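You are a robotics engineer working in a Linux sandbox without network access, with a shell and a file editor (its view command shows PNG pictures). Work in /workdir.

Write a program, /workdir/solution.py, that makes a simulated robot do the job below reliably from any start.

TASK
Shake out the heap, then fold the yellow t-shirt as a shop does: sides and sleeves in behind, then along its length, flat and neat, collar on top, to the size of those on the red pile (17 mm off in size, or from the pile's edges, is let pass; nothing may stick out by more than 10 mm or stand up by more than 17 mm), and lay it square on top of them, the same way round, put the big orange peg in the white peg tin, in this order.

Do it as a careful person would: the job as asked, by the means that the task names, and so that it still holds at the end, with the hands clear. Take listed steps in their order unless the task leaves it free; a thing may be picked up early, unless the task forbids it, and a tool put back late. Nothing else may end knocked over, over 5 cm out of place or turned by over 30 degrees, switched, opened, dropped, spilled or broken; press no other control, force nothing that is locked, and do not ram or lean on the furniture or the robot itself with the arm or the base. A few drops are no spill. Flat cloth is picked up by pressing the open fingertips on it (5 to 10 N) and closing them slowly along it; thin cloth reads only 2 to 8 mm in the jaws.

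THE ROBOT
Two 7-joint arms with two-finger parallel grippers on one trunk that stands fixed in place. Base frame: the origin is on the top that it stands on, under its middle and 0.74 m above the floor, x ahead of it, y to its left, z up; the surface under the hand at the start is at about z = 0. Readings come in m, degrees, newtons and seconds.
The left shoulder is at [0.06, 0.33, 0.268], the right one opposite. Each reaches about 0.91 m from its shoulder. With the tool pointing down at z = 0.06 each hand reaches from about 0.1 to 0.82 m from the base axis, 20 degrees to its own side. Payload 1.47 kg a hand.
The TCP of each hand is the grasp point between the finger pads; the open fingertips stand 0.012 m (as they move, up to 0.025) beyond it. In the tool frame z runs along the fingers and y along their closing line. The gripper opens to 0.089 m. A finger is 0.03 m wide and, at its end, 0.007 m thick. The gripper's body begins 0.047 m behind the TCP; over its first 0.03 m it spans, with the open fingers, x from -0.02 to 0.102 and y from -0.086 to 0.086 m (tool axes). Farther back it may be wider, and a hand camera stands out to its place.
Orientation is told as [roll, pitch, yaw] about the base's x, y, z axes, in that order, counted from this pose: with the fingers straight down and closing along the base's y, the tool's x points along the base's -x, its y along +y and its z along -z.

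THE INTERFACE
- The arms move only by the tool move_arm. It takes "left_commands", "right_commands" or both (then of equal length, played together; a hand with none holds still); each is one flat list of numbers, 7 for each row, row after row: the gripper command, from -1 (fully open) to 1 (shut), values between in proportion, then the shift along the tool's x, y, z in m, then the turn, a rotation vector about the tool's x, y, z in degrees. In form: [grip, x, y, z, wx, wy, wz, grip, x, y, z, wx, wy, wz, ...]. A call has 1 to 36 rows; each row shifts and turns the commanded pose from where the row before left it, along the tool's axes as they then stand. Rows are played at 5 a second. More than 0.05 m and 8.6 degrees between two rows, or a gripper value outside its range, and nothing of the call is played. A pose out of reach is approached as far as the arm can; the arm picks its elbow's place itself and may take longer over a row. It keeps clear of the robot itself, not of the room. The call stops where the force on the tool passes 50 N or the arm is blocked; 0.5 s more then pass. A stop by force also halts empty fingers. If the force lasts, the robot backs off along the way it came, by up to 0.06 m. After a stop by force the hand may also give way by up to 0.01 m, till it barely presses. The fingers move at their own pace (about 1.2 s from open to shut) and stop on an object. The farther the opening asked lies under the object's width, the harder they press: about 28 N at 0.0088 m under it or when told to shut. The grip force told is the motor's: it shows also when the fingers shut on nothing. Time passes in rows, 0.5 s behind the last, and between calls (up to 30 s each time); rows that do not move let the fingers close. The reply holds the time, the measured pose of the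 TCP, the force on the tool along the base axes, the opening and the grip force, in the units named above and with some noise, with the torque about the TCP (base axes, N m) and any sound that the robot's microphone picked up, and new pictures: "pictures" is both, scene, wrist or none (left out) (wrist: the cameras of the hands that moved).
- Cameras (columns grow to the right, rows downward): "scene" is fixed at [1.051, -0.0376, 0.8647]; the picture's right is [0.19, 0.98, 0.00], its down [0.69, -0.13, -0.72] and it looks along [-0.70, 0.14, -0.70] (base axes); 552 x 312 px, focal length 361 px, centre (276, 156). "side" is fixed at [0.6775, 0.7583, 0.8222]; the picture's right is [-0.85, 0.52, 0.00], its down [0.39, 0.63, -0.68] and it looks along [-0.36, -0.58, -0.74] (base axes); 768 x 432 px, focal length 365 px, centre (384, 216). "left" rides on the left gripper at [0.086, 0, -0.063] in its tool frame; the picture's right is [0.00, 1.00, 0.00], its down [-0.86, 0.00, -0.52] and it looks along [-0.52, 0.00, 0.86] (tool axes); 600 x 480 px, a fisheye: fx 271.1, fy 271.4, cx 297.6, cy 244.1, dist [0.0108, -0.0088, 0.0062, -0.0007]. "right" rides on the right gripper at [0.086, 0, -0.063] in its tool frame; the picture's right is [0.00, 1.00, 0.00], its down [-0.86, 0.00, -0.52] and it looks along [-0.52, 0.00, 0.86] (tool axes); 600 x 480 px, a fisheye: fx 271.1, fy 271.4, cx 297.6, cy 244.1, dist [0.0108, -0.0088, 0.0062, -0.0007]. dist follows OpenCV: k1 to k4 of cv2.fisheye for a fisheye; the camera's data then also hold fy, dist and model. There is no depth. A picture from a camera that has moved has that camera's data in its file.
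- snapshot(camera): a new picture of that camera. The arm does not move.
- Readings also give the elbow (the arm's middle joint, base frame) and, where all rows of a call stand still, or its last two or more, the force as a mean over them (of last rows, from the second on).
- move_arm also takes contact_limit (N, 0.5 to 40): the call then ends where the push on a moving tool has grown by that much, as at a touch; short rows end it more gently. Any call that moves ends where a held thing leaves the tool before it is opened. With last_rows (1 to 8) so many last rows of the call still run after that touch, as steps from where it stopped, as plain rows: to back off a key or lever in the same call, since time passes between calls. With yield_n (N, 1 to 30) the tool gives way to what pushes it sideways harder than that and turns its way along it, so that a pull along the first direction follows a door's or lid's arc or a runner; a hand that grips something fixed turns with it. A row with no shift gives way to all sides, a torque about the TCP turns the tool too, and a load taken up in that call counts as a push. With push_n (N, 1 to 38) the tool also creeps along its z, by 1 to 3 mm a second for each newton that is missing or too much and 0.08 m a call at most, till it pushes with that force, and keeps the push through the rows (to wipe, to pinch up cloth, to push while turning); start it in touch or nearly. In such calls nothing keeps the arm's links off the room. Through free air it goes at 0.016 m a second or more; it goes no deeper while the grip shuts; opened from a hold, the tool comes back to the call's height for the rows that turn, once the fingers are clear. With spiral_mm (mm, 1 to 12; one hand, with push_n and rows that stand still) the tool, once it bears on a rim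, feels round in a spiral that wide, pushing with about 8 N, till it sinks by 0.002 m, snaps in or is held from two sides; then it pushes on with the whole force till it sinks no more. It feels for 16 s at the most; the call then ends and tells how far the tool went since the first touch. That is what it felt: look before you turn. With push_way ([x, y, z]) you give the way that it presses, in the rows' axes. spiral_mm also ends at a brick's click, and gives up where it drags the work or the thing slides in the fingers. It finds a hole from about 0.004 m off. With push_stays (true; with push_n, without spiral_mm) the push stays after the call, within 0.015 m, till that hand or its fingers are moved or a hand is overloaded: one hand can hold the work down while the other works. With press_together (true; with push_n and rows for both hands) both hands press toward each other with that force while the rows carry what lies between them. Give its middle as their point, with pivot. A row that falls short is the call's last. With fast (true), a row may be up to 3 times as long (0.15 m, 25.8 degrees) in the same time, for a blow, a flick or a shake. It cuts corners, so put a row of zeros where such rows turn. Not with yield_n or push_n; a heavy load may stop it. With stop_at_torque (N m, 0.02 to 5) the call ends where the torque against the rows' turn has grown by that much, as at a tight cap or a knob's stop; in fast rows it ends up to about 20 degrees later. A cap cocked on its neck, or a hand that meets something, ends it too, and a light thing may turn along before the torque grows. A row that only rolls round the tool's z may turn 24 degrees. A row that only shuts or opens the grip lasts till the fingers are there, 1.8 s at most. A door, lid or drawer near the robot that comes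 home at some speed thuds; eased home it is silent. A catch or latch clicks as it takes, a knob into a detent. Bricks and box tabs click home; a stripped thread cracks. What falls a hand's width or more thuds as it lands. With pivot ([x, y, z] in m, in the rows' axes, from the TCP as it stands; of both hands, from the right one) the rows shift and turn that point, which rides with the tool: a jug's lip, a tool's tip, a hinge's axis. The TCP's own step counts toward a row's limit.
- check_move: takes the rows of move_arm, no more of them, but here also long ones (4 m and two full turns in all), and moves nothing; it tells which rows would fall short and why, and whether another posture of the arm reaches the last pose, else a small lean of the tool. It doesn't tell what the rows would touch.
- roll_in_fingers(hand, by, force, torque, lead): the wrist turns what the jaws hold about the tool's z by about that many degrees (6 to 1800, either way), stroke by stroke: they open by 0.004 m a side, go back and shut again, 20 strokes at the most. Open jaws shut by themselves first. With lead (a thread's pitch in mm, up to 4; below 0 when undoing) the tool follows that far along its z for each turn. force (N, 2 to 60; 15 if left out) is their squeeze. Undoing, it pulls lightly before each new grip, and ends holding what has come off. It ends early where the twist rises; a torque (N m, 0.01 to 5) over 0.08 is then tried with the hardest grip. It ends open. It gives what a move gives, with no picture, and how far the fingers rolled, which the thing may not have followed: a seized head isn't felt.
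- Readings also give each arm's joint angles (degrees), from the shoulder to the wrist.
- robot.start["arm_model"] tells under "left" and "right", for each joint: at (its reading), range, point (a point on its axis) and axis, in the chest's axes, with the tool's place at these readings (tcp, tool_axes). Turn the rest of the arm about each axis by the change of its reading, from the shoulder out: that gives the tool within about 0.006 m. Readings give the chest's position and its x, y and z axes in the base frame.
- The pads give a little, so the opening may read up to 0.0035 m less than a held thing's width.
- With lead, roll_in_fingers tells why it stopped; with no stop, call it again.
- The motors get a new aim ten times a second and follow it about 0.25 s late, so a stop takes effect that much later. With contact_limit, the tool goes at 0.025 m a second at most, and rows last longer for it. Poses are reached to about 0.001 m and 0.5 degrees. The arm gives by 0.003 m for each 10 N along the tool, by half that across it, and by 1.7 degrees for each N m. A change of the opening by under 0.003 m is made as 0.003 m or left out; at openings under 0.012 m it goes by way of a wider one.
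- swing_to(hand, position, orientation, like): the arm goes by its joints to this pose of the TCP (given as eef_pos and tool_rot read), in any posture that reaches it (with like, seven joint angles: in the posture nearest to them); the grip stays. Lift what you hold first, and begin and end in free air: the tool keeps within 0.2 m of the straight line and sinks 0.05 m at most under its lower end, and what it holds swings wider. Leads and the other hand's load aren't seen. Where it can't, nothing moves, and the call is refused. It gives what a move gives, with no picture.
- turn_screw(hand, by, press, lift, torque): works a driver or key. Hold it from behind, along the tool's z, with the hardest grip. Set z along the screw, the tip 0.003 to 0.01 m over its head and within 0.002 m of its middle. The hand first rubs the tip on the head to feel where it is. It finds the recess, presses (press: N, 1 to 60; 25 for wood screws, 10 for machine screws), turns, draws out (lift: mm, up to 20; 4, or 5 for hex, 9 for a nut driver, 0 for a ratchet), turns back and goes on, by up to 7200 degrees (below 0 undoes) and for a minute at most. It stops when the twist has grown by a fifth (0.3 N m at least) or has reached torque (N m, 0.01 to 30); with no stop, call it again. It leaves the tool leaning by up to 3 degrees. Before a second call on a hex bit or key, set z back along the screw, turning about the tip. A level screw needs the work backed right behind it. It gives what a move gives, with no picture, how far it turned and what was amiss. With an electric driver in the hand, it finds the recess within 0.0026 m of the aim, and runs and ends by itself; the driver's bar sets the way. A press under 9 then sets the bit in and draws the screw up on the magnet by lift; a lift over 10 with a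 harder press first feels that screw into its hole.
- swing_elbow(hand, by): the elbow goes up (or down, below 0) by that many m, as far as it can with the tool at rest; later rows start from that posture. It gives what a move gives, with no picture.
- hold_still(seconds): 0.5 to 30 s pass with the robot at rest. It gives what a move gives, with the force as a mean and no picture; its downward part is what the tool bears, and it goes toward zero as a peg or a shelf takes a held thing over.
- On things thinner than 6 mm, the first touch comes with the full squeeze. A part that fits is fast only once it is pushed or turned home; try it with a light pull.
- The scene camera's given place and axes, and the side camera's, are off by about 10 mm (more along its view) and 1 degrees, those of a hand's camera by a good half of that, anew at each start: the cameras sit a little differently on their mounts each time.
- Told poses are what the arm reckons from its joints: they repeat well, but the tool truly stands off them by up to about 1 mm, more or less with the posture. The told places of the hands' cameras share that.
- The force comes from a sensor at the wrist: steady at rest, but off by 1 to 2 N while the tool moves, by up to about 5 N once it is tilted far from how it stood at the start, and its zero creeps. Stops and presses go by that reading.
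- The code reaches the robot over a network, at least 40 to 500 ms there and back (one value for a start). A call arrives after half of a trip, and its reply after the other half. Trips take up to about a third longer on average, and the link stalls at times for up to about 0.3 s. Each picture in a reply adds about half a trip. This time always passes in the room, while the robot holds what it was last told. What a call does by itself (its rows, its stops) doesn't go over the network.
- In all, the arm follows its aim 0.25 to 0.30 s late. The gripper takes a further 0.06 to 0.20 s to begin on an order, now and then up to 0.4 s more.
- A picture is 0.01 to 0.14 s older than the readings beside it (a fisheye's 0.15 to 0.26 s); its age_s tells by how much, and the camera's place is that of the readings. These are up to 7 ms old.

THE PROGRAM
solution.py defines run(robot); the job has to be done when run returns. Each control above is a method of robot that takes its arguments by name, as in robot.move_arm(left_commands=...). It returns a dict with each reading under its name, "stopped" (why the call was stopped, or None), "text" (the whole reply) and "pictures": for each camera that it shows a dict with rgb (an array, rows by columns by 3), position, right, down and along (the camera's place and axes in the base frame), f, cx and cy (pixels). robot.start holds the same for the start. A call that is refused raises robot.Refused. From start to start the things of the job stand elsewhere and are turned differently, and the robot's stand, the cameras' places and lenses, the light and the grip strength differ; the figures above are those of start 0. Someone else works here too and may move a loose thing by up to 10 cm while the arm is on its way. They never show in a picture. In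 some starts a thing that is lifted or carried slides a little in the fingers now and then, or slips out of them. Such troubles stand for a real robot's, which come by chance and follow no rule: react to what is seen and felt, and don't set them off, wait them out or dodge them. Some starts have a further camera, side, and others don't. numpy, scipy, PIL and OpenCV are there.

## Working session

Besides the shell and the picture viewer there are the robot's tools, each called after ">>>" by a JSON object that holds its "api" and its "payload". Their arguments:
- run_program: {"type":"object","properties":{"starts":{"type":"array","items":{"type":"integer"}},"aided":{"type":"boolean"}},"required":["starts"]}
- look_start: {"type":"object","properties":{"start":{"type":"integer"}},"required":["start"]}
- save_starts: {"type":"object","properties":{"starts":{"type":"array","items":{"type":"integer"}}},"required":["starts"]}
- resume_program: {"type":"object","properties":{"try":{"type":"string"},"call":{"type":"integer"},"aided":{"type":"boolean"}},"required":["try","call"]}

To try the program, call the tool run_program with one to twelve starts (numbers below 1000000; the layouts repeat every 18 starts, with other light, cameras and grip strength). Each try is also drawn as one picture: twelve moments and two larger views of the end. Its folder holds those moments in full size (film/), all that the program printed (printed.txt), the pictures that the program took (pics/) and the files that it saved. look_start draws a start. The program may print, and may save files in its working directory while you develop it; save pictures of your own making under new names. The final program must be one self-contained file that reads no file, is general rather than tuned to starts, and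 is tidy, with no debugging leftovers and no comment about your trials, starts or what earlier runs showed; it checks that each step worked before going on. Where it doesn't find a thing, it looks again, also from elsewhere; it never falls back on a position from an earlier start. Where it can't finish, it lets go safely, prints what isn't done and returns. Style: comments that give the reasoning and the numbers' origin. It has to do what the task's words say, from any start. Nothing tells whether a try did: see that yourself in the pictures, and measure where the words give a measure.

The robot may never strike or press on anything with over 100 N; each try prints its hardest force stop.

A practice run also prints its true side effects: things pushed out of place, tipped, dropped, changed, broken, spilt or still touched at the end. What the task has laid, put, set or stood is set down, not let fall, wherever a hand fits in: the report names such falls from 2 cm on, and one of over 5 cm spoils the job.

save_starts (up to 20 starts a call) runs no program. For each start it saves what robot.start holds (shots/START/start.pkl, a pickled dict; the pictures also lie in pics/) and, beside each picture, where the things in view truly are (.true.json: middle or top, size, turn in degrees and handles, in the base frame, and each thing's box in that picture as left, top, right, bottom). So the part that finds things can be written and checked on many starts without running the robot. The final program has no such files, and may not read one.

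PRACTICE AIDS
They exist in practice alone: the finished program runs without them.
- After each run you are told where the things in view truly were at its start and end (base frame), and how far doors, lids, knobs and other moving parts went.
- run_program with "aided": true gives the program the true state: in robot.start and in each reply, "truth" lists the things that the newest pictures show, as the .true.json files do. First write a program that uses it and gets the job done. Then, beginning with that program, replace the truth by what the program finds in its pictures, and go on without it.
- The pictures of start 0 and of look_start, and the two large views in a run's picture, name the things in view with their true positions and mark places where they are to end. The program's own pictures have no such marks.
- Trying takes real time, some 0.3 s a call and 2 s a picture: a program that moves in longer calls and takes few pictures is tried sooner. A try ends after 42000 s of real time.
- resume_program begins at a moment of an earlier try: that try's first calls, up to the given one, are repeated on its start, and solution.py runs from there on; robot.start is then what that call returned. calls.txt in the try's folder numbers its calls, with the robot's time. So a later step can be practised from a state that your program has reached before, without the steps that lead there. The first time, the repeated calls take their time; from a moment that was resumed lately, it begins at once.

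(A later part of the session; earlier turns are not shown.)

```bash
cd /workdir && ls -la && cat base.py && cat solution.py
```

```text
total 52
drwxr-xr-x  9 agent agent 4096 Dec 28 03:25 .
drwxr-xr-x 22 root  root  4096 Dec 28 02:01 ..
drwxr-xr-x  2 agent agent 4096 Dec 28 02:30 __pycache__
-rw-r--r--  1 agent agent 6877 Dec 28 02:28 base.py
drwxr-xr-x  2 agent agent 4096 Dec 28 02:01 pics
drwxr-xr-x 20 agent agent 4096 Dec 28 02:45 runs
drwxr-xr-x 40 agent agent 4096 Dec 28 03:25 shots
-rw-r--r--  1 agent agent 2700 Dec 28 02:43 solution.py
drwxr-xr-x  3 agent agent 4096 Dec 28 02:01 start0
drwxr-xr-x  2 agent agent 4096 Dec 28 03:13 tools
drwxr-xr-x  2 agent agent 4096 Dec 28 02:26 view
import numpy as np, time, os, re, json
from scipy.spatial.transform import Rotation as Rot
np.set_printoptions(precision=3,suppress=True,linewidth=200)
R0=np.diag([-1.,1.,-1.])
HANDS=('left','right'); SIDE={'left':1,'right':-1}
def rpy(r=0,p=0,y=0): return Rot.from_euler('xyz',[r,p,y],degrees=True).as_matrix()@R0
def to_rpy(R): return Rot.from_matrix(R@R0).as_euler('xyz',degrees=True)
def unit(v): v=np.asarray(v,float); return v/np.linalg.norm(v)
def frame(z,x):
    z=unit(z); x=np.asarray(x,float); x=unit(x-z*(x@z)); return np.column_stack([x,np.cross(z,x),z])
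def hdir(a): a=np.radians(a); return np.array([np.cos(a),np.sin(a),0.])
def tool(cam,lean=0,toward=None):
    """camera side at azimuth cam; fingers lean by `lean` toward azimuth `toward`"""
    R=frame([0,0,-1],hdir(cam))
    if lean: R=Rot.from_rotvec(np.cross([0,0,-1],hdir(toward))*np.radians(lean)).as_matrix()@R
    return R
def rodr(a,t):
    K=np.array([[0,-a[2],a[1]],[a[2],0,-a[0]],[-a[1],a[0],0]]); return np.eye(3)+np.sin(t)*K+(1-np.cos(t))*K@K
class Kin:
    def __init__(s,m,chest):
        s.at=np.radians(m['at']); s.pt=np.array(m['point'])+chest; s.ax=np.array([unit(a) for a in m['axis']])
        s.tcp=np.array(m['tcp'])+chest; s.R=np.array(m['tool_axes']).T; s.R=Rot.from_matrix(s.R).as_matrix()
        s.lim=np.radians(m['range'])
    def fk(s,q):
        R=np.eye(3); t=np.zeros(3); P=[];A=[]
        for i in range(7):
            P.append(R@s.pt[i]+t); A.append(R@s.ax[i])
            Ri=rodr(s.ax[i],q[i]-s.at[i]); t=t+R@(s.pt[i]-Ri@s.pt[i]); R=R@Ri
        return R@s.tcp+t,R@s.R,np.array(P),np.array(A)
    def ik(s,p,R,q,it=60,pref=None):
        q=np.array(q,float)
        for k in range(it):
            x,Rc,P,A=s.fk(q)
            e=np.r_[p-x,0.3*Rot.from_matrix(R@Rc.T).as_rotvec()]
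            if np.linalg.norm(e)<2e-4 and (pref is None or k>it//2): break
            J=np.vstack([np.cross(A,x-P).T,0.3*A.T])
            Ji=J.T@np.linalg.inv(J@J.T+1e-4*np.eye(6)); dq=Ji@e
            if pref is not None and k<it//2: dq+=0.3*(np.eye(7)-Ji@J)@(pref(q)-q)
            dq*=min(1,0.3/np.abs(dq).max())
            q=np.clip(q+dq,s.lim[:,0]+0.03,s.lim[:,1]-0.03)
        return q,np.linalg.norm(e)
    def posture(s,p,R):
        d=p-s.pt[0]; az=np.arctan2(d[1],d[0])*s.ax[0][2]
        best=None
        for j7 in (0,2,-2):
            q,e=s.ik(p,R,[az,0,0,1.9,0,1.3,j7],pref=lambda q:np.r_[q[0],q[1],0,q[3],q[4]*0.5,q[5],q[6]*0.8])
            c=e*100+abs(q[2])*0.3+abs(q[4])*0.1+abs(q[6])*0.05
            if best is None or c<best[0]: best=(c,q,e)
        return best[1],best[2]
class Track:
    def __init__(s,p,R,g): s.p=[np.array(p,float)]; s.R=[R]; s.g=[g]
    def need(s,p,R,step,turn):
        p=s.p[-1] if p is None else np.array(p,float); R=s.R[-1] if R is None else R
        return int(np.ceil(max(np.linalg.norm(p-s.p[-1])/step,np.degrees(Rot.from_matrix(s.R[-1].T@R).magnitude())/turn)-1e-6))
    def to(s,p=None,R=None,g=None,n=1,step=0.048,turn=8.4):
        n=max(n,s.need(p,R,step,turn))
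        p0,Ra,g0=s.p[-1],s.R[-1],s.g[-1]
        p=p0 if p is None else np.array(p,float); R=Ra if R is None else R; g=g0 if g is None else g
        w=Rot.from_matrix(Ra.T@R).as_rotvec()
        for i in range(1,n+1):
            s.p.append(p0+(p-p0)*i/n); s.R.append(Ra@Rot.from_rotvec(w*i/n).as_matrix()); s.g.append(g0+(g-g0)*i/n)
        return s
    def by(s,d,**k): return s.to(s.p[-1]+d,**k)
    def wait(s,n): return s.to(n=n) if n>0 else s
    def __len__(s): return len(s.p)-1
    def rows(s,a,b):
        out=[]
        for i in range(a,b):
            out+=[s.g[i+1],*(s.R[i].T@(s.p[i+1]-s.p[i])),*np.degrees(Rot.from_matrix(s.R[i].T@s.R[i+1]).as_rotvec())]
        return [float(v) for v in out]
def both(a,b,pa=None,pb=None,Ra=None,Rb=None,g=None,n=1,step=0.048,turn=8.4):
    m=max(len(a),len(b)); a.wait(m-len(a)); b.wait(m-len(b))
    n=max(n,a.need(pa,Ra,step,turn),b.need(pb,Rb,step,turn))
    a.to(pa,Ra,g,n,step,turn); b.to(pb,Rb,g,n,step,turn)
def G(opening): return float(np.clip(1-2*opening/0.089,-1,1))
class Bot:
    def __init__(s,robot,model=None):
        s.r=robot; s.last=robot.start; s.grip={h:(1 if robot.start[h+'_opening']<0.03 and robot.start[h+'_grip_force']>5 else G(robot.start[h+'_opening'])) for h in HANDS}
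        import pickle
        st=robot.start if 'arm_model' in robot.start else pickle.load(open('/workdir/shots/0/start.pkl','rb'))
        s.kin={h:Kin(st['arm_model'][h],np.array(st['chest position'])) for h in HANDS}
        s.n=0; s.T={}; s.see(s.last); s.t0=time.time()
        m=re.search(r'start(\d+)',os.getcwd()); s.start=int(m.group(1)) if m else -1
    def see(s,L):
        T=L.get('truth',[])
        if isinstance(T,dict): T=T.get('things',T)
        for t in T[::-1]: s.T[t['name']+('_top' if 'top' in t else '')]=t
    def pos(s,h): return np.array(s.last[h+'_eef_pos'],float)
    def rot(s,h): return rpy(*s.last[h+'_tool_rot'])
    def track(s,h): t=Track(s.pos(h),s.rot(h),s.grip[h]); t.h=h; return t
    def do(s,name,hs,**k):
        t=time.time(); c=s.last['clock']; L=getattr(s.r,name)(**k); s.last={**s.last,**L}; s.n+=1; s.see(L); L=s.last
        print('#%d %s t=%.1f (+%.1f) real %.0f'%(s.n,name,L['clock'],L['clock']-c,time.time()-t),L['stopped'] or '')
        for h in hs: print('     ',h[0],L[h+'_eef_pos'],L[h+'_tool_rot'],'F',L[h+'_ft_force'],'o',L[h+'_opening'],'q',np.round(L[h+'_joint angles']).astype(int).tolist())
        for l in L['text'].split('\n'):
            if not re.match(r'(clock|left_|right_|chest|(left|right) joints allow)',l) and l.strip(): print('      >',l[:300])
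        return L
    def play(s,*tr,pictures='none',**kw):
        N=max(len(t) for t in tr)
        for t in tr: t.wait(N-len(t))
        for a in range(0,N,36):
            b=min(N,a+36)
            L=s.do('move_arm',[t.h for t in tr],pictures=pictures if b==N else 'none',**{t.h+'_commands':t.rows(a,b) for t in tr},**kw)
            for t in tr: s.grip[t.h]=t.g[b]
            if L['stopped']: break
        for t in tr:
            e=np.linalg.norm(s.pos(t.h)-t.p[-1])
            if e>0.006: print('      !! %s off by %.3f, wanted'%(t.h,e),t.p[-1])
        if pictures!='none': s.tell()
        return L
    def swing(s,h,p,R):
        p=np.array(p,float); q,e=s.kin[h].posture(p,R)
        print('  swing',h,np.degrees(q).round(),round(e,4))
        return s.do('swing_to',[h],hand=h,position=p.tolist(),orientation=to_rpy(R).tolist(),like=np.degrees(q).tolist())
    def snap(s,c):
        L=s.do('snapshot',[],camera=c); s.tell(); return L['pictures'][c]
    def tell(s):
        t=s.T.get('yellow t-shirt')
        if t: print('      Y own',t['own_corners'],'neck',t['neck'],'c',t['centre'],'top',t['top_z'],'open',t['lies_open'])
    def own(s): return np.array(s.T['yellow t-shirt']['own_corners'])
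def tipext(o):
    y=0.0355-(0.089-o)/2
    return 0.012+np.sqrt(0.055**2-y*y)-0.042
import sys,os
sys.path.insert(0,'/workdir')
from base import *
def azim(d): return np.degrees(np.arctan2(d[1],d[0]))
def pinch(t,p,d,o=0.05,up=0.10,mid=None):
    """close along d"""
    mid=(45 if t.h=='left' else -45) if mid is None else mid
    cam=(azim(d)+90-mid+90)%180-90+mid
    R=tool(cam); p=np.array([p[0],p[1],0.])
    t.to(p+[0,0,up],R,g=G(o)).to(p+[0,0,0.04]).to(p+[0,0,tipext(o)+0.001],n=1).wait(1).to(g=1).wait(1)
    return t
def run(robot):
    print('T0',time.time())
    b=Bot(robot); b.tell()
    own=b.own(); c=np.array(b.T['yellow t-shirt']['centre'])
    peg=np.array(b.T['big orange peg']['centre']); yc=np.clip(0,peg[1]+0.30,peg[1]+0.40); xe=c[0]+0.10
    v=[0,1,2,3,4,5,6,7,8,9,13,15].index(b.start)
    second=[3,0][v%2]; style=(v//2)%3
    print('VAR second',second,'style',style)
    b.swing('right',[0.35,yc-0.42,0.35],tool(-90))
    b.swing('left',[0.42,yc+0.25,0.25],tool(45))
    d=unit((c-own[2])*[1,1,0])
    t=pinch(b.track('left'),own[2]+d*0.012,d,up=0.18)
    t.by([0,0,0.25]); b.play(t)
    t=b.track('left').to([0.42,yc+0.05,0.55],tool(70,25,-35)).to([0.38,yc-0.12,0.55],tool(60,35,-45)).wait(2).to([0.38,yc-0.10,0.40],tool(60,20,-45)).to([0.40,yc+0.05,0.22],tool(70)).to([0.42,yc+0.22,0.12]).wait(1)
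    r=b.track('right'); r.wait(len(t)-6).to([0.36,yc-0.22,0.25],tool(-90,15,-90))
    b.play(t,r,pictures='both'); b.snap('side')
    own=b.own(); c=np.array(b.T['yellow t-shirt']['centre'])
    d=unit((c-own[second])*[1,1,0])
    r=pinch(b.track('right'),own[second]+d*0.012,d); t=b.track('left')
    r.by([0,0,0.05])
    x0=0.42
    both(t,r,[x0,yc+0.18,0.45],[x0,yc-0.18,0.45],tool(90),tool(-90))
    b.play(t,r,pictures='both')
    t=b.track('left'); r=b.track('right')
    both(t,r,[x0,yc+0.28,0.45],[x0,yc-0.28,0.45])
    b.play(t,r,pictures='both',contact_limit=2.5); b.snap('side')
    w=(b.pos('left')[1]-b.pos('right')[1])/2-0.005; print('WIDTH',2*w)
    t=b.track('left'); r=b.track('right')
    def go(x,z,**k): both(t,r,[x,yc+w,z],[x,yc-w,z],**k)
    if style==0:
        go(xe-0.12,0.40); go(xe-0.12,0.30); go(xe-0.25,0.14); go(xe-0.42,0.04)
        b.play(t,r)
    elif style==1:
        go(0.2,0.40); go(0.2,0.30); go(0.33,0.14); go(0.5,0.04)
        b.play(t,r)
    else:
        go(0.25,0.42); go(0.25,0.42,n=2); go(0.50,0.38,step=0.14); go(0.48,0.25,step=0.14); go(0.36,0.10,step=0.14); go(0.24,0.04,step=0.07)
        b.play(t,r,fast=True)
    t=b.track('left'); r=b.track('right')
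    both(t,r,g=G(0.04)); both(t,r,t.p[-1]+[0,0.02,0.1],r.p[-1]+[0,-0.02,0.1])
    both(t,r,[0.38,yc+0.12,0.33],[0.38,yc-0.12,0.33],tool(90,10,90),tool(-90,10,-90),g=-1); both(t,r)
    b.play(t,r,pictures='both'); b.snap('side')
    print('T1',time.time())
```

```bash
cd /workdir && cat tools/geo.py tools/tv.py tools/montage.py && ls runs && ls runs/005_start0 runs/005_start0/pics runs/005_start0/film && cat shots/0/pics/*scene.true.json 2>/dev/null | head -120; ls shots/0 shots/0/pics
```

```text
import numpy as np, cv2, json, pickle
def project(cam, P):
    P=np.asarray(P,float); d=P-np.asarray(cam['position'])
    x=d@np.asarray(cam['right']); y=d@np.asarray(cam['down']); z=d@np.asarray(cam['along'])
    if cam.get('model')=='fisheye':
        r=np.hypot(x,y); th=np.arctan2(r,z); k=cam['dist']; t2=th*th
        td=th*(1+t2*(k[0]+t2*(k[1]+t2*(k[2]+t2*k[3]))))
        s=td/np.maximum(r,1e-9); s=np.where(th>1.5,1e3,s)
        return np.stack([cam['cx']+cam['f']*x*s,cam['cy']+cam.get('fy',cam['f'])*y*s],-1)
    z=np.where(z>1e-3,z,1e-6)
    return np.stack([cam['cx']+cam['f']*x/z,cam['cy']+cam['f']*y/z],-1)
def topview(cam,x0=-0.15,x1=0.85,y0=-0.9,y1=0.9,res=0.002,z=0.0):
    # picture up = +x, picture left = +y
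    xs=np.arange(x1,x0,-res); ys=np.arange(y1,y0,-res)
    X,Y=np.meshgrid(xs,ys,indexing='ij')
    uv=project(cam,np.stack([X,Y,np.full_like(X,z)],-1)).astype(np.float32)
    return cv2.remap(cam['rgb'],uv[...,0],uv[...,1],cv2.INTER_CUBIC)
def grid(im,x1=0.85,y1=0.9,res=0.002,step=0.1):
    im=im.copy(); h,w=im.shape[:2]
    for x in np.arange(-1,1.5,step):
        r=int(round((x1-x)/res))
        if 0<=r<h: cv2.line(im,(0,r),(8,r),(255,255,255),1); cv2.putText(im,f'{x:.2f}',(8,r+4),0,0.35,(255,255,255),1)
        for y in np.arange(-1.5,1.5,step):
            c=int(round((y1-y)/res))
            if 0<=r<h and 0<=c<w: cv2.circle(im,(c,r),1,(255,0,255),-1)
    for y in np.arange(-1.5,1.5,step):
        c=int(round((y1-y)/res))
        if 0<=c<w: cv2.putText(im,f'{y:.2f}',(c-12,10),0,0.35,(255,255,255),1)
    return im
def loadcam(png):
    c=json.load(open(png[:-4]+'.json')); c['rgb']=cv2.imread(png)[...,::-1].copy(); return c
def save(f,rgb): cv2.imwrite(f,np.ascontiguousarray(rgb[...,::-1]))
import sys,glob,os; sys.path.insert(0,'/workdir/tools')
from geo import *; from montage import montage
def tv(png,cx,cy,hx=0.28,hy=0.33,res=0.0014,z=0.005,g=0.1):
    c=loadcam(png); return grid(topview(c,cx-hx,cx+hx,cy-hy,cy+hy,res,z),cx+hx,cy+hy,res,g)[...,::-1]
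import sys, cv2, numpy as np
def montage(files, out, cols=3, scale=1.0, labels=None):
    ims=[cv2.imread(f) if isinstance(f,str) else f for f in files]
    h=max(i.shape[0] for i in ims); w=max(i.shape[1] for i in ims)
    h=int(h*scale); w=int(w*scale)
    rows=(len(ims)+cols-1)//cols
    M=np.zeros((rows*h,cols*w,3),np.uint8)
    for k,i in enumerate(ims):
        if scale!=1: i=cv2.resize(i,None,fx=scale,fy=scale,interpolation=cv2.INTER_AREA if scale<1 else cv2.INTER_CUBIC)
        i=i[:h,:w].copy()
        lab=labels[k] if labels else (files[k].split('/')[-1] if isinstance(files[k],str) else str(k))
        cv2.putText(i,lab,(3,14),cv2.FONT_HERSHEY_SIMPLEX,0.45,(0,0,0),3);cv2.putText(i,lab,(3,14),cv2.FONT_HERSHEY_SIMPLEX,0.45,(255,255,255),1)
        M[(k//cols)*h:(k//cols)*h+i.shape[0],(k%cols)*w:(k%cols)*w+i.shape[1]]=i
    cv2.imwrite(out,M)
if __name__=='__main__':
    montage(sys.argv[4:],sys.argv[1],int(sys.argv[2]),float(sys.argv[3]))
002_start1
003_start0
004_start13
004_start5
004_start7
004_start9
005_start0
005_start1
005_start13
005_start15
005_start2
005_start3
005_start4
005_start5
005_start6
005_start7
005_start8
005_start9
runs/005_start0:
calls.txt
film
film.png
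pics
printed.txt
solution.py

runs/005_start0/film:
00_0s.png
01_5s.png
02_5s.png
03_12s.png
04_20s.png
05_26s.png
06_26s.png
07_35s.png
08_42s.png
09_46s.png
10_46s.png
11_47s.png

runs/005_start0/pics:
000_left.json
000_left.png
000_right.json
000_right.png
000_scene.json
000_scene.png
000_side.json
000_side.png
006_left.json
006_left.png
006_right.json
006_right.png
006_scene.json
006_scene.png
007_side.json
007_side.png
009_left.json
009_left.png
009_right.json
009_right.png
009_scene.json
009_scene.png
010_left.json
010_left.png
010_right.json
010_right.png
010_scene.json
010_scene.png
011_side.json
011_side.png
014_left.json
014_left.png
014_right.json
014_right.png
014_scene.json
014_scene.png
015_side.json
015_side.png
{"time_s": 0.0, "things": [{"name": "yellow t-shirt", "centre": [0.572, 0.541, 0.032], "corners": [[0.634, 0.43, 0.008], [0.676, 0.51, 0.002], [0.489, 0.631, 0.004], [0.466, 0.579, 0.004]], "top_z": 0.111, "own_corners": [[0.494, 0.527, 0.001], [0.565, 0.544, 0.001], [0.633, 0.45, 0.001], [0.508, 0.611, 0.001]], "lies_open": 0.2, "neck": [0.658, 0.529, 0.005], "box": [405, 196, 473, 253]}, {"name": "big orange peg", "centre": [0.241, -0.28, 0.008], "size": [0.068, 0.018, 0.016], "yaw": 5.0, "tilt": 0, "foot_top_z": [0.0, 0.016]}, {"name": "white peg tin", "top": [0.376, -0.403, 0.004], "size": [0.058, 0.058], "yaw": 172.0}, {"name": "folded red t-shirt", "centre": [0.24, 0.526, 0.031], "size": [0.189, 0.229, 0.021], "yaw": -110.0, "tilt": 0, "foot_top_z": [0.021, 0.042]}, {"name": "folded red t-shirt", "centre": [0.236, 0.533, 0.01], "size": [0.189, 0.229, 0.021], "yaw": -112.0, "tilt": 0, "foot_top_z": [0.0, 0.021]}, {"name": "teal swim shorts", "centre": [0.545, -0.371, 0.031], "corners": [[0.602, -0.463, 0.008], [0.656, -0.381, 0.008], [0.534, -0.257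, 0.022], [0.444, -0.409, 0.006]], "top_z": 0.106, "own_corners": [[0.502, -0.339, 0.001], [0.531, -0.451, 0.001], [0.578, -0.413, 0.004], [0.599, -0.378, 0.001]], "lies_open": 0.24, "neck": [0.655, -0.394, 0.02], "box": [60, 273, 124, 312]}, {"name": "white peg tin", "centre": [0.376, -0.403, 0.03], "size": [0.09, 0.09, 0.06], "yaw": -98.0, "tilt": 0, "foot_top_z": [0.0, 0.06]}]}shots/0:
pics
start.pkl

shots/0/pics:
000_left.json
000_left.png
000_left.true.json
000_right.json
000_right.png
000_right.true.json
000_scene.json
000_scene.png
000_scene.true.json
000_side.json
000_side.png
000_side.true.json
```

View /workdir/runs/005_start0/film.png

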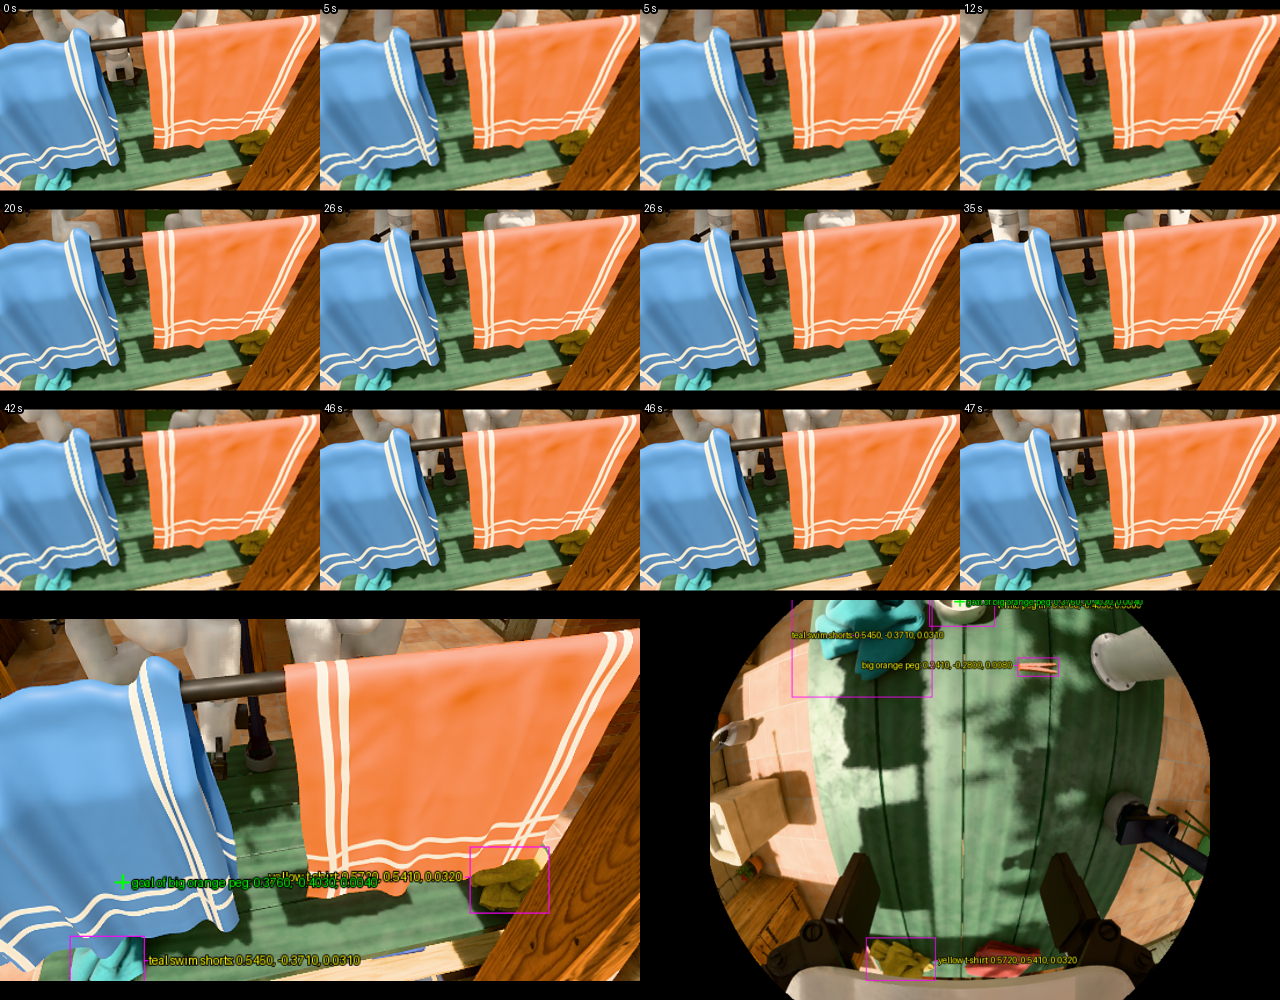

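View /workdir/start0/pics/000_side.png

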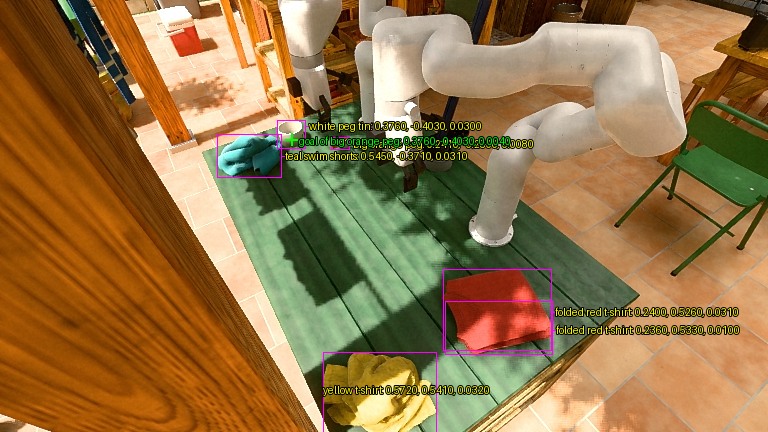

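```bash
cd /workdir && ls view && for s in 1 2 3 4 5 6 7 8 9 13 15; do echo == $s; grep -E "VAR|WIDTH| Y own" runs/005_start$s/printed.txt | tail -4 | cut -c1-220; ls runs/005_start$s/pics | grep png | tr '\n' ' '; echo; done
```

```text
a.png
b.png
left.png
scene.png
side.png
== 1
      Y own [[0.455, 0.263, 0.005], [0.434, 0.243, 0.136], [0.421, 0.241, 0.421], [0.382, 0.207, 0.001]] neck [0.399, 0.205, 0.21] c [0.418, 0.255, 0.195] top 0.456 open 0.11
WIDTH 0.3829
      Y own [[0.425, 0.256, 0.001], [0.519, 0.245, 0.013], [0.269, 0.238, 0.015], [0.392, 0.202, 0.001]] neck [0.448, 0.191, 0.026] c [0.421, 0.249, 0.021] top 0.062 open 0.28
      Y own [[0.425, 0.256, 0.001], [0.519, 0.245, 0.013], [0.269, 0.238, 0.015], [0.392, 0.202, 0.001]] neck [0.448, 0.191, 0.026] c [0.421, 0.249, 0.021] top 0.062 open 0.28
000_left.png 000_right.png 000_scene.png 000_side.png 006_left.png 006_right.png 006_scene.png 007_side.png 008_left.png 008_right.png 008_scene.png 009_left.png 009_right.png 009_scene.png 010_side.png 013_left.png 013_right.png 013_scene.png 014_side.png 
== 2
      Y own [[0.359, 0.393, 0.002], [0.429, 0.366, 0.138], [0.421, 0.35, 0.421], [0.446, 0.313, 0.003]] neck [0.385, 0.304, 0.205] c [0.416, 0.369, 0.195] top 0.448 open 0.09
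WIDTH 0.5505
      Y own [[0.308, 0.37, 0.001], [0.244, 0.371, 0.019], [0.505, 0.346, 0.006], [0.397, 0.349, 0.007]] neck [0.283, 0.301, 0.009] c [0.321, 0.366, 0.022] top 0.075 open 0.24
      Y own [[0.308, 0.37, 0.001], [0.244, 0.371, 0.019], [0.505, 0.346, 0.006], [0.397, 0.349, 0.007]] neck [0.283, 0.301, 0.009] c [0.321, 0.366, 0.022] top 0.075 open 0.24
000_left.png 000_right.png 000_scene.png 000_side.png 006_left.png 006_right.png 006_scene.png 007_side.png 008_left.png 008_right.png 008_scene.png 009_left.png 009_right.png 009_scene.png 010_side.png 012_left.png 012_right.png 012_scene.png 013_side.png 
== 3
      Y own [[0.347, -0.067, 0.325], [0.426, -0.022, 0.359], [0.421, 0.25, 0.423], [0.422, -0.118, 0.266]] neck [0.417, 0.0, 0.433] c [0.411, 0.03, 0.396] top 0.462 open 0.17
WIDTH 0.3206
      Y own [[0.443, -0.04, 0.002], [0.295, 0.179, 0.002], [0.354, 0.282, 0.008], [0.43, -0.1, 0.007]] neck [0.408, 0.048, 0.033] c [0.362, 0.106, 0.019] top 0.074 open 0.28
      Y own [[0.443, -0.04, 0.002], [0.295, 0.179, 0.002], [0.354, 0.282, 0.008], [0.43, -0.1, 0.007]] neck [0.408, 0.048, 0.035] c [0.362, 0.106, 0.019] top 0.074 open 0.28
000_left.png 000_right.png 000_scene.png 000_side.png 006_left.png 006_right.png 006_scene.png 007_side.png 008_left.png 008_right.png 008_scene.png 009_left.png 009_right.png 009_scene.png 010_side.png 012_left.png 012_right.png 012_scene.png 013_side.png 
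== 4
      Y own [[0.374, -0.14, 0.181], [0.422, 0.139, 0.16], [0.419, 0.18, 0.426], [0.41, -0.148, 0.417]] neck [0.388, -0.065, 0.396] c [0.412, -0.016, 0.353] top 0.447 open 0.16
WIDTH 0.3225
      Y own [[0.454, -0.131, 0.007], [0.407, 0.142, 0.002], [0.261, -0.007, 0.038], [0.238, -0.163, 0.002]] neck [0.23, -0.144, 0.025] c [0.305, -0.072, 0.014] top 0.056 open 0.46
      Y own [[0.454, -0.131, 0.007], [0.407, 0.142, 0.002], [0.261, -0.007, 0.038], [0.238, -0.163, 0.002]] neck [0.23, -0.144, 0.025] c [0.305, -0.072, 0.014] top 0.056 open 0.46
000_left.png 000_right.png 000_scene.png 000_side.png 006_left.png 006_right.png 006_scene.png 007_side.png 008_left.png 008_right.png 008_scene.png 009_left.png 009_right.png 009_scene.png 010_side.png 012_left.png 012_right.png 012_scene.png 013_side.png 
== 5
      Y own [[0.415, -0.236, 0.203], [0.416, -0.159, 0.359], [0.412, 0.112, 0.431], [0.368, -0.244, 0.279]] neck [0.403, -0.136, 0.45] c [0.406, -0.094, 0.358] top 0.461 open 0.15
WIDTH 0.3038
      Y own [[0.451, -0.232, 0.003], [0.307, -0.143, 0.01], [0.248, 0.124, 0.027], [0.359, -0.241, 0.001]] neck [0.198, -0.1, 0.002] c [0.311, -0.078, 0.011] top 0.041 open 0.44
      Y own [[0.451, -0.232, 0.003], [0.307, -0.143, 0.01], [0.248, 0.124, 0.027], [0.359, -0.241, 0.001]] neck [0.198, -0.1, 0.002] c [0.311, -0.078, 0.011] top 0.041 open 0.44
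000_left.png 000_right.png 000_scene.png 000_side.png 006_left.png 006_right.png 006_scene.png 007_side.png 008_left.png 008_right.png 008_scene.png 009_left.png 009_right.png 009_scene.png 010_side.png 012_left.png 012_right.png 012_scene.png 013_side.png 
== 6
      Y own [[0.5, 0.558, 0.001], [0.572, 0.571, 0.001], [0.635, 0.473, 0.001], [0.519, 0.641, 0.001]] neck [0.664, 0.551, 0.005] c [0.579, 0.568, 0.032] top 0.111 open 0.21
VAR second 3 style 0
      Y own [[0.37, 0.104, 0.002], [0.428, 0.119, 0.042], [0.42, 0.355, 0.09], [0.445, 0.091, 0.001]] neck [0.376, 0.182, 0.024] c [0.421, 0.193, 0.028] top 0.122 open 0.29
      Y own [[0.37, 0.104, 0.002], [0.428, 0.119, 0.042], [0.421, 0.355, 0.09], [0.445, 0.091, 0.001]] neck [0.376, 0.182, 0.024] c [0.421, 0.193, 0.028] top 0.122 open 0.29
000_left.png 000_right.png 000_scene.png 000_side.png 006_left.png 006_right.png 006_scene.png 007_side.png 
== 7
      Y own [[0.397, -0.134, 0.368], [0.444, -0.047, 0.372], [0.418, 0.241, 0.422], [0.406, -0.107, 0.195]] neck [0.444, 0.136, 0.251] c [0.413, 0.035, 0.366] top 0.458 open 0.14
WIDTH 0.3365
      Y own [[0.283, -0.118, 0.002], [0.313, -0.02, 0.018], [0.258, 0.252, 0.018], [0.464, -0.103, 0.001]] neck [0.427, 0.151, 0.002] c [0.297, 0.047, 0.008] top 0.037 open 0.59
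      Y own [[0.283, -0.118, 0.002], [0.313, -0.02, 0.018], [0.258, 0.252, 0.018], [0.464, -0.103, 0.001]] neck [0.427, 0.151, 0.002] c [0.297, 0.047, 0.008] top 0.037 open 0.59
000_left.png 000_right.png 000_scene.png 000_side.png 006_left.png 006_right.png 006_scene.png 007_side.png 008_left.png 008_right.png 008_scene.png 009_left.png 009_right.png 009_scene.png 010_side.png 013_left.png 013_right.png 013_scene.png 014_side.png 
== 8
      Y own [[0.47, 0.223, 0.002], [0.468, 0.357, 0.145], [0.421, 0.28, 0.42], [0.485, 0.216, 0.01]] neck [0.366, 0.274, 0.207] c [0.429, 0.275, 0.198] top 0.454 open 0.11
WIDTH 0.5511
      Y own [[0.432, 0.228, 0.051], [0.23, 0.32, 0.052], [0.505, 0.279, 0.001], [0.424, 0.199, 0.001]] neck [0.302, 0.249, 0.085] c [0.352, 0.266, 0.046] top 0.102 open 0.25
      Y own [[0.432, 0.228, 0.051], [0.23, 0.32, 0.052], [0.505, 0.279, 0.001], [0.424, 0.199, 0.001]] neck [0.302, 0.249, 0.085] c [0.352, 0.266, 0.046] top 0.102 open 0.25
000_left.png 000_right.png 000_scene.png 000_side.png 006_left.png 006_right.png 006_scene.png 007_side.png 010_left.png 010_right.png 010_scene.png 011_side.png 013_left.png 013_right.png 013_scene.png 014_side.png 
== 9
      Y own [[0.526, 0.404, 0.001], [0.598, 0.413, 0.001], [0.655, 0.311, 0.001], [0.55, 0.486, 0.001]] neck [0.689, 0.387, 0.005] c [0.605, 0.409, 0.032] top 0.111 open 0.21
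VAR second 0 style 1
      Y own [[0.356, -0.021, 0.002], [0.453, -0.022, 0.035], [0.422, 0.214, 0.089], [0.449, -0.062, 0.001]] neck [0.346, 0.052, 0.024] c [0.402, 0.051, 0.031] top 0.123 open 0.26
      Y own [[0.356, -0.021, 0.002], [0.453, -0.022, 0.035], [0.423, 0.214, 0.089], [0.449, -0.062, 0.001]] neck [0.346, 0.052, 0.024] c [0.402, 0.051, 0.031] top 0.124 open 0.26
000_left.png 000_right.png 000_scene.png 000_side.png 006_left.png 006_right.png 006_scene.png 007_side.png 
== 13
      Y own [[0.373, 0.102, 0.002], [0.384, 0.087, 0.142], [0.421, 0.118, 0.423], [0.474, 0.145, 0.008]] neck [0.402, 0.093, 0.205] c [0.418, 0.134, 0.196] top 0.454 open 0.08
WIDTH 0.5506
      Y own [[0.342, 0.116, 0.001], [0.414, 0.056, 0.009], [0.249, 0.114, 0.016], [0.41, 0.138, 0.009]] neck [0.43, 0.087, 0.053] c [0.347, 0.118, 0.038] top 0.084 open 0.17
      Y own [[0.342, 0.116, 0.001], [0.414, 0.056, 0.009], [0.249, 0.114, 0.016], [0.41, 0.138, 0.009]] neck [0.43, 0.087, 0.053] c [0.347, 0.118, 0.038] top 0.084 open 0.17
000_left.png 000_right.png 000_scene.png 000_side.png 006_left.png 006_right.png 006_scene.png 007_side.png 008_left.png 008_right.png 008_scene.png 009_left.png 009_right.png 009_scene.png 010_side.png 012_left.png 012_right.png 012_scene.png 013_side.png 
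== 15
      Y own [[0.41, -0.221, 0.265], [0.412, -0.121, 0.355], [0.417, 0.145, 0.426], [0.43, -0.215, 0.26]] neck [0.404, -0.098, 0.438] c [0.41, -0.062, 0.374] top 0.457 open 0.17
WIDTH 0.3186
      Y own [[0.385, -0.253, 0.005], [0.309, -0.127, 0.015], [0.219, 0.103, 0.018], [0.42, -0.227, 0.001]] neck [0.209, -0.131, 0.014] c [0.289, -0.086, 0.012] top 0.04 open 0.37
      Y own [[0.385, -0.253, 0.005], [0.309, -0.127, 0.015], [0.219, 0.103, 0.018], [0.42, -0.227, 0.001]] neck [0.209, -0.131, 0.014] c [0.289, -0.086, 0.012] top 0.04 open 0.37
000_left.png 000_right.png 000_scene.png 000_side.png 006_left.png 006_right.png 006_scene.png 007_side.png 008_left.png 008_right.png 008_scene.png 009_left.png 009_right.png 009_scene.png 010_side.png 012_left.png 012_right.png 012_scene.png 013_side.png 
```

```bash
cd /workdir && python tools/montage.py view/a.png 3 0.75 runs/005_start7/pics/013_left.png runs/005_start7/pics/013_right.png runs/005_start7/pics/014_side.png runs/005_start4/pics/012_left.png runs/005_start4/pics/012_right.png runs/005_start4/pics/013_side.png runs/005_start5/pics/012_left.png runs/005_start5/pics/012_right.png runs/005_start5/pics/013_side.png; cat runs/005_start7/calls.txt
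```

```text
1 5.3 s swing_to
2 10.2 s swing_to
3 16.7 s move_arm
4 24.9 s move_arm
5 26.0 s snapshot
6 34.0 s move_arm
7 36.2 s move_arm
8 37.4 s snapshot
9 41.8 s move_arm
10 46.9 s move_arm
11 48.1 s snapshot
```

View /workdir/view/a.png

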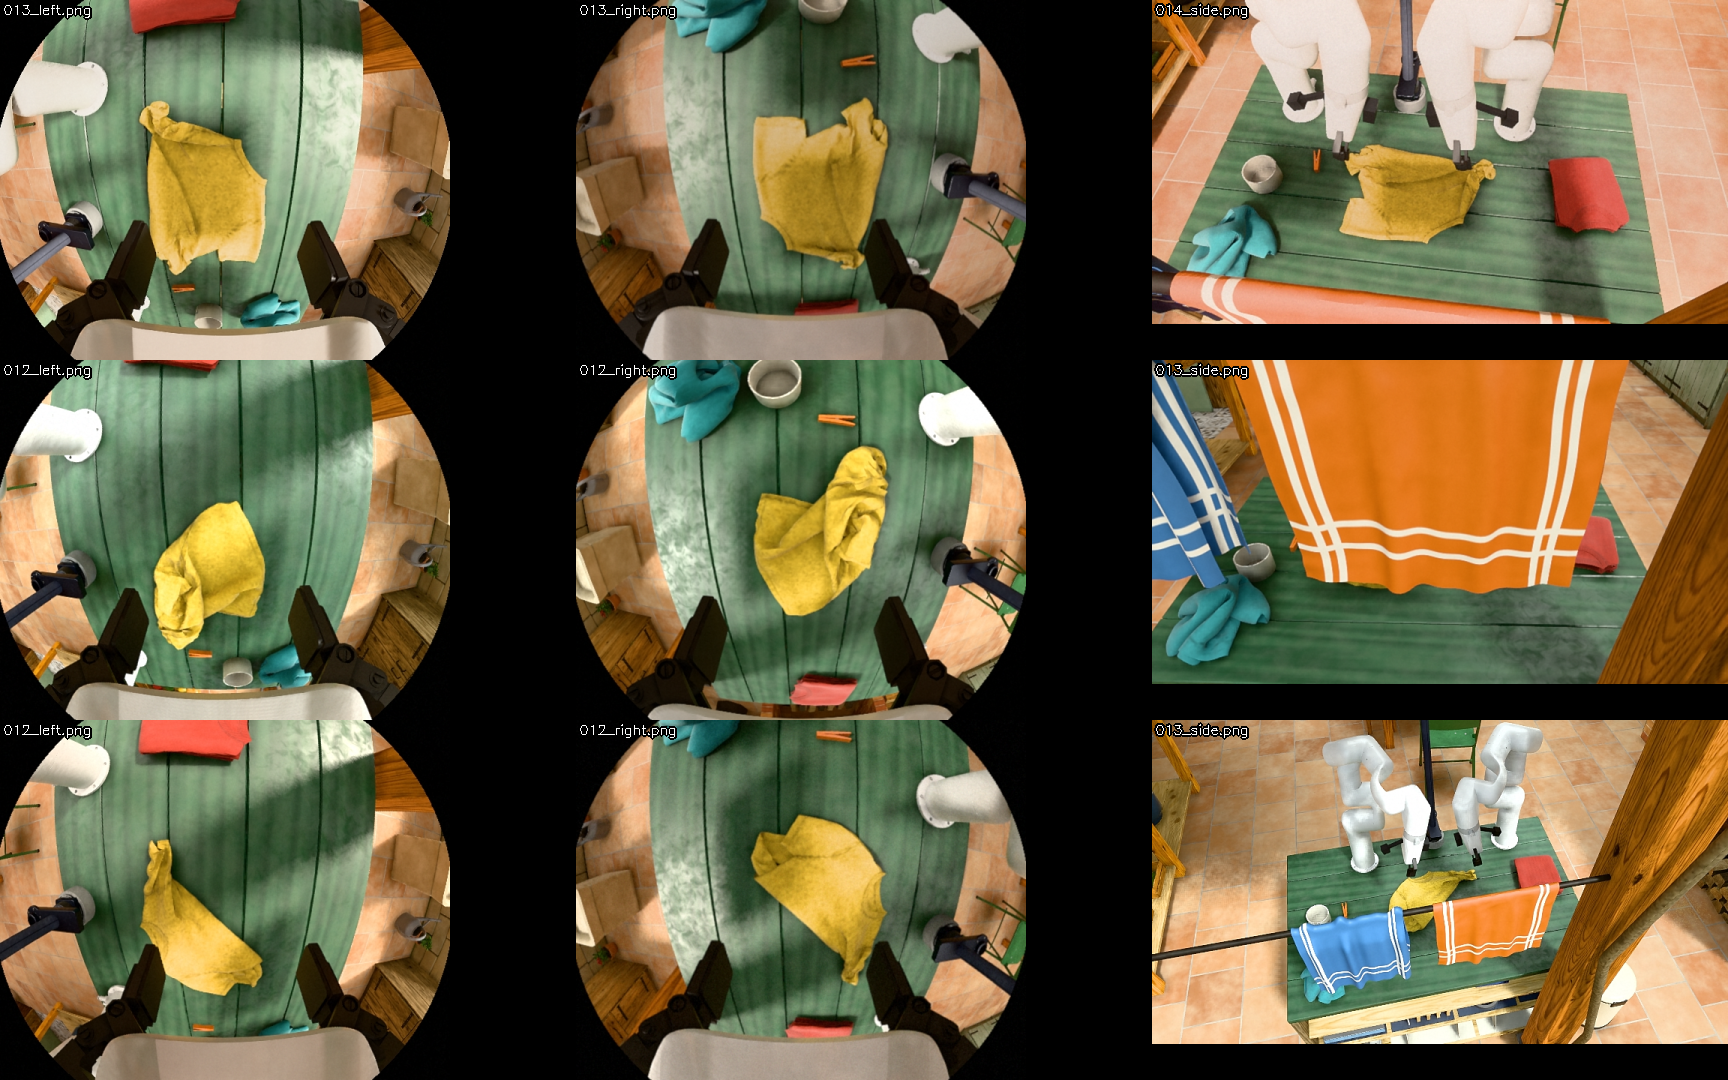

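```bash
cd /workdir && mkdir -p exp && cp solution.py exp/e005.py && grep -E "^#" runs/003_start0/printed.txt | head -40; grep -E "^#" runs/005_start7/printed.txt; cat > solution.py <<'E'
import time
def run(robot):
    print('T0',time.time()%10000, sorted(k for k in robot.start.keys() if not k.startswith(('left','right'))))
    robot.hold_still(seconds=5)
    print('T1',time.time()%10000)
E
```

```text
#1 swing_to t=5.3 (+5.3) real 14 
#2 swing_to t=10.2 (+4.9) real 13 
#3 move_arm t=16.7 (+6.5) real 186 
#4 move_arm t=24.9 (+8.2) real 299 
#5 snapshot t=24.9 (+0.0) real 46 
#6 move_arm t=34.0 (+9.1) real 433 
#7 move_arm t=36.2 (+2.2) real 149 stopped in row 1 (left hand): the force on the tool changed by as much as was asked; the commanded pose now lies on the row's line, as far along as the tool got
#8 snapshot t=36.2 (+0.0) real 57 
#9 move_arm t=41.8 (+5.6) real 220 
#10 move_arm t=46.9 (+5.1) real 116 
#11 snapshot t=46.9 (+0.0) real 4 
```

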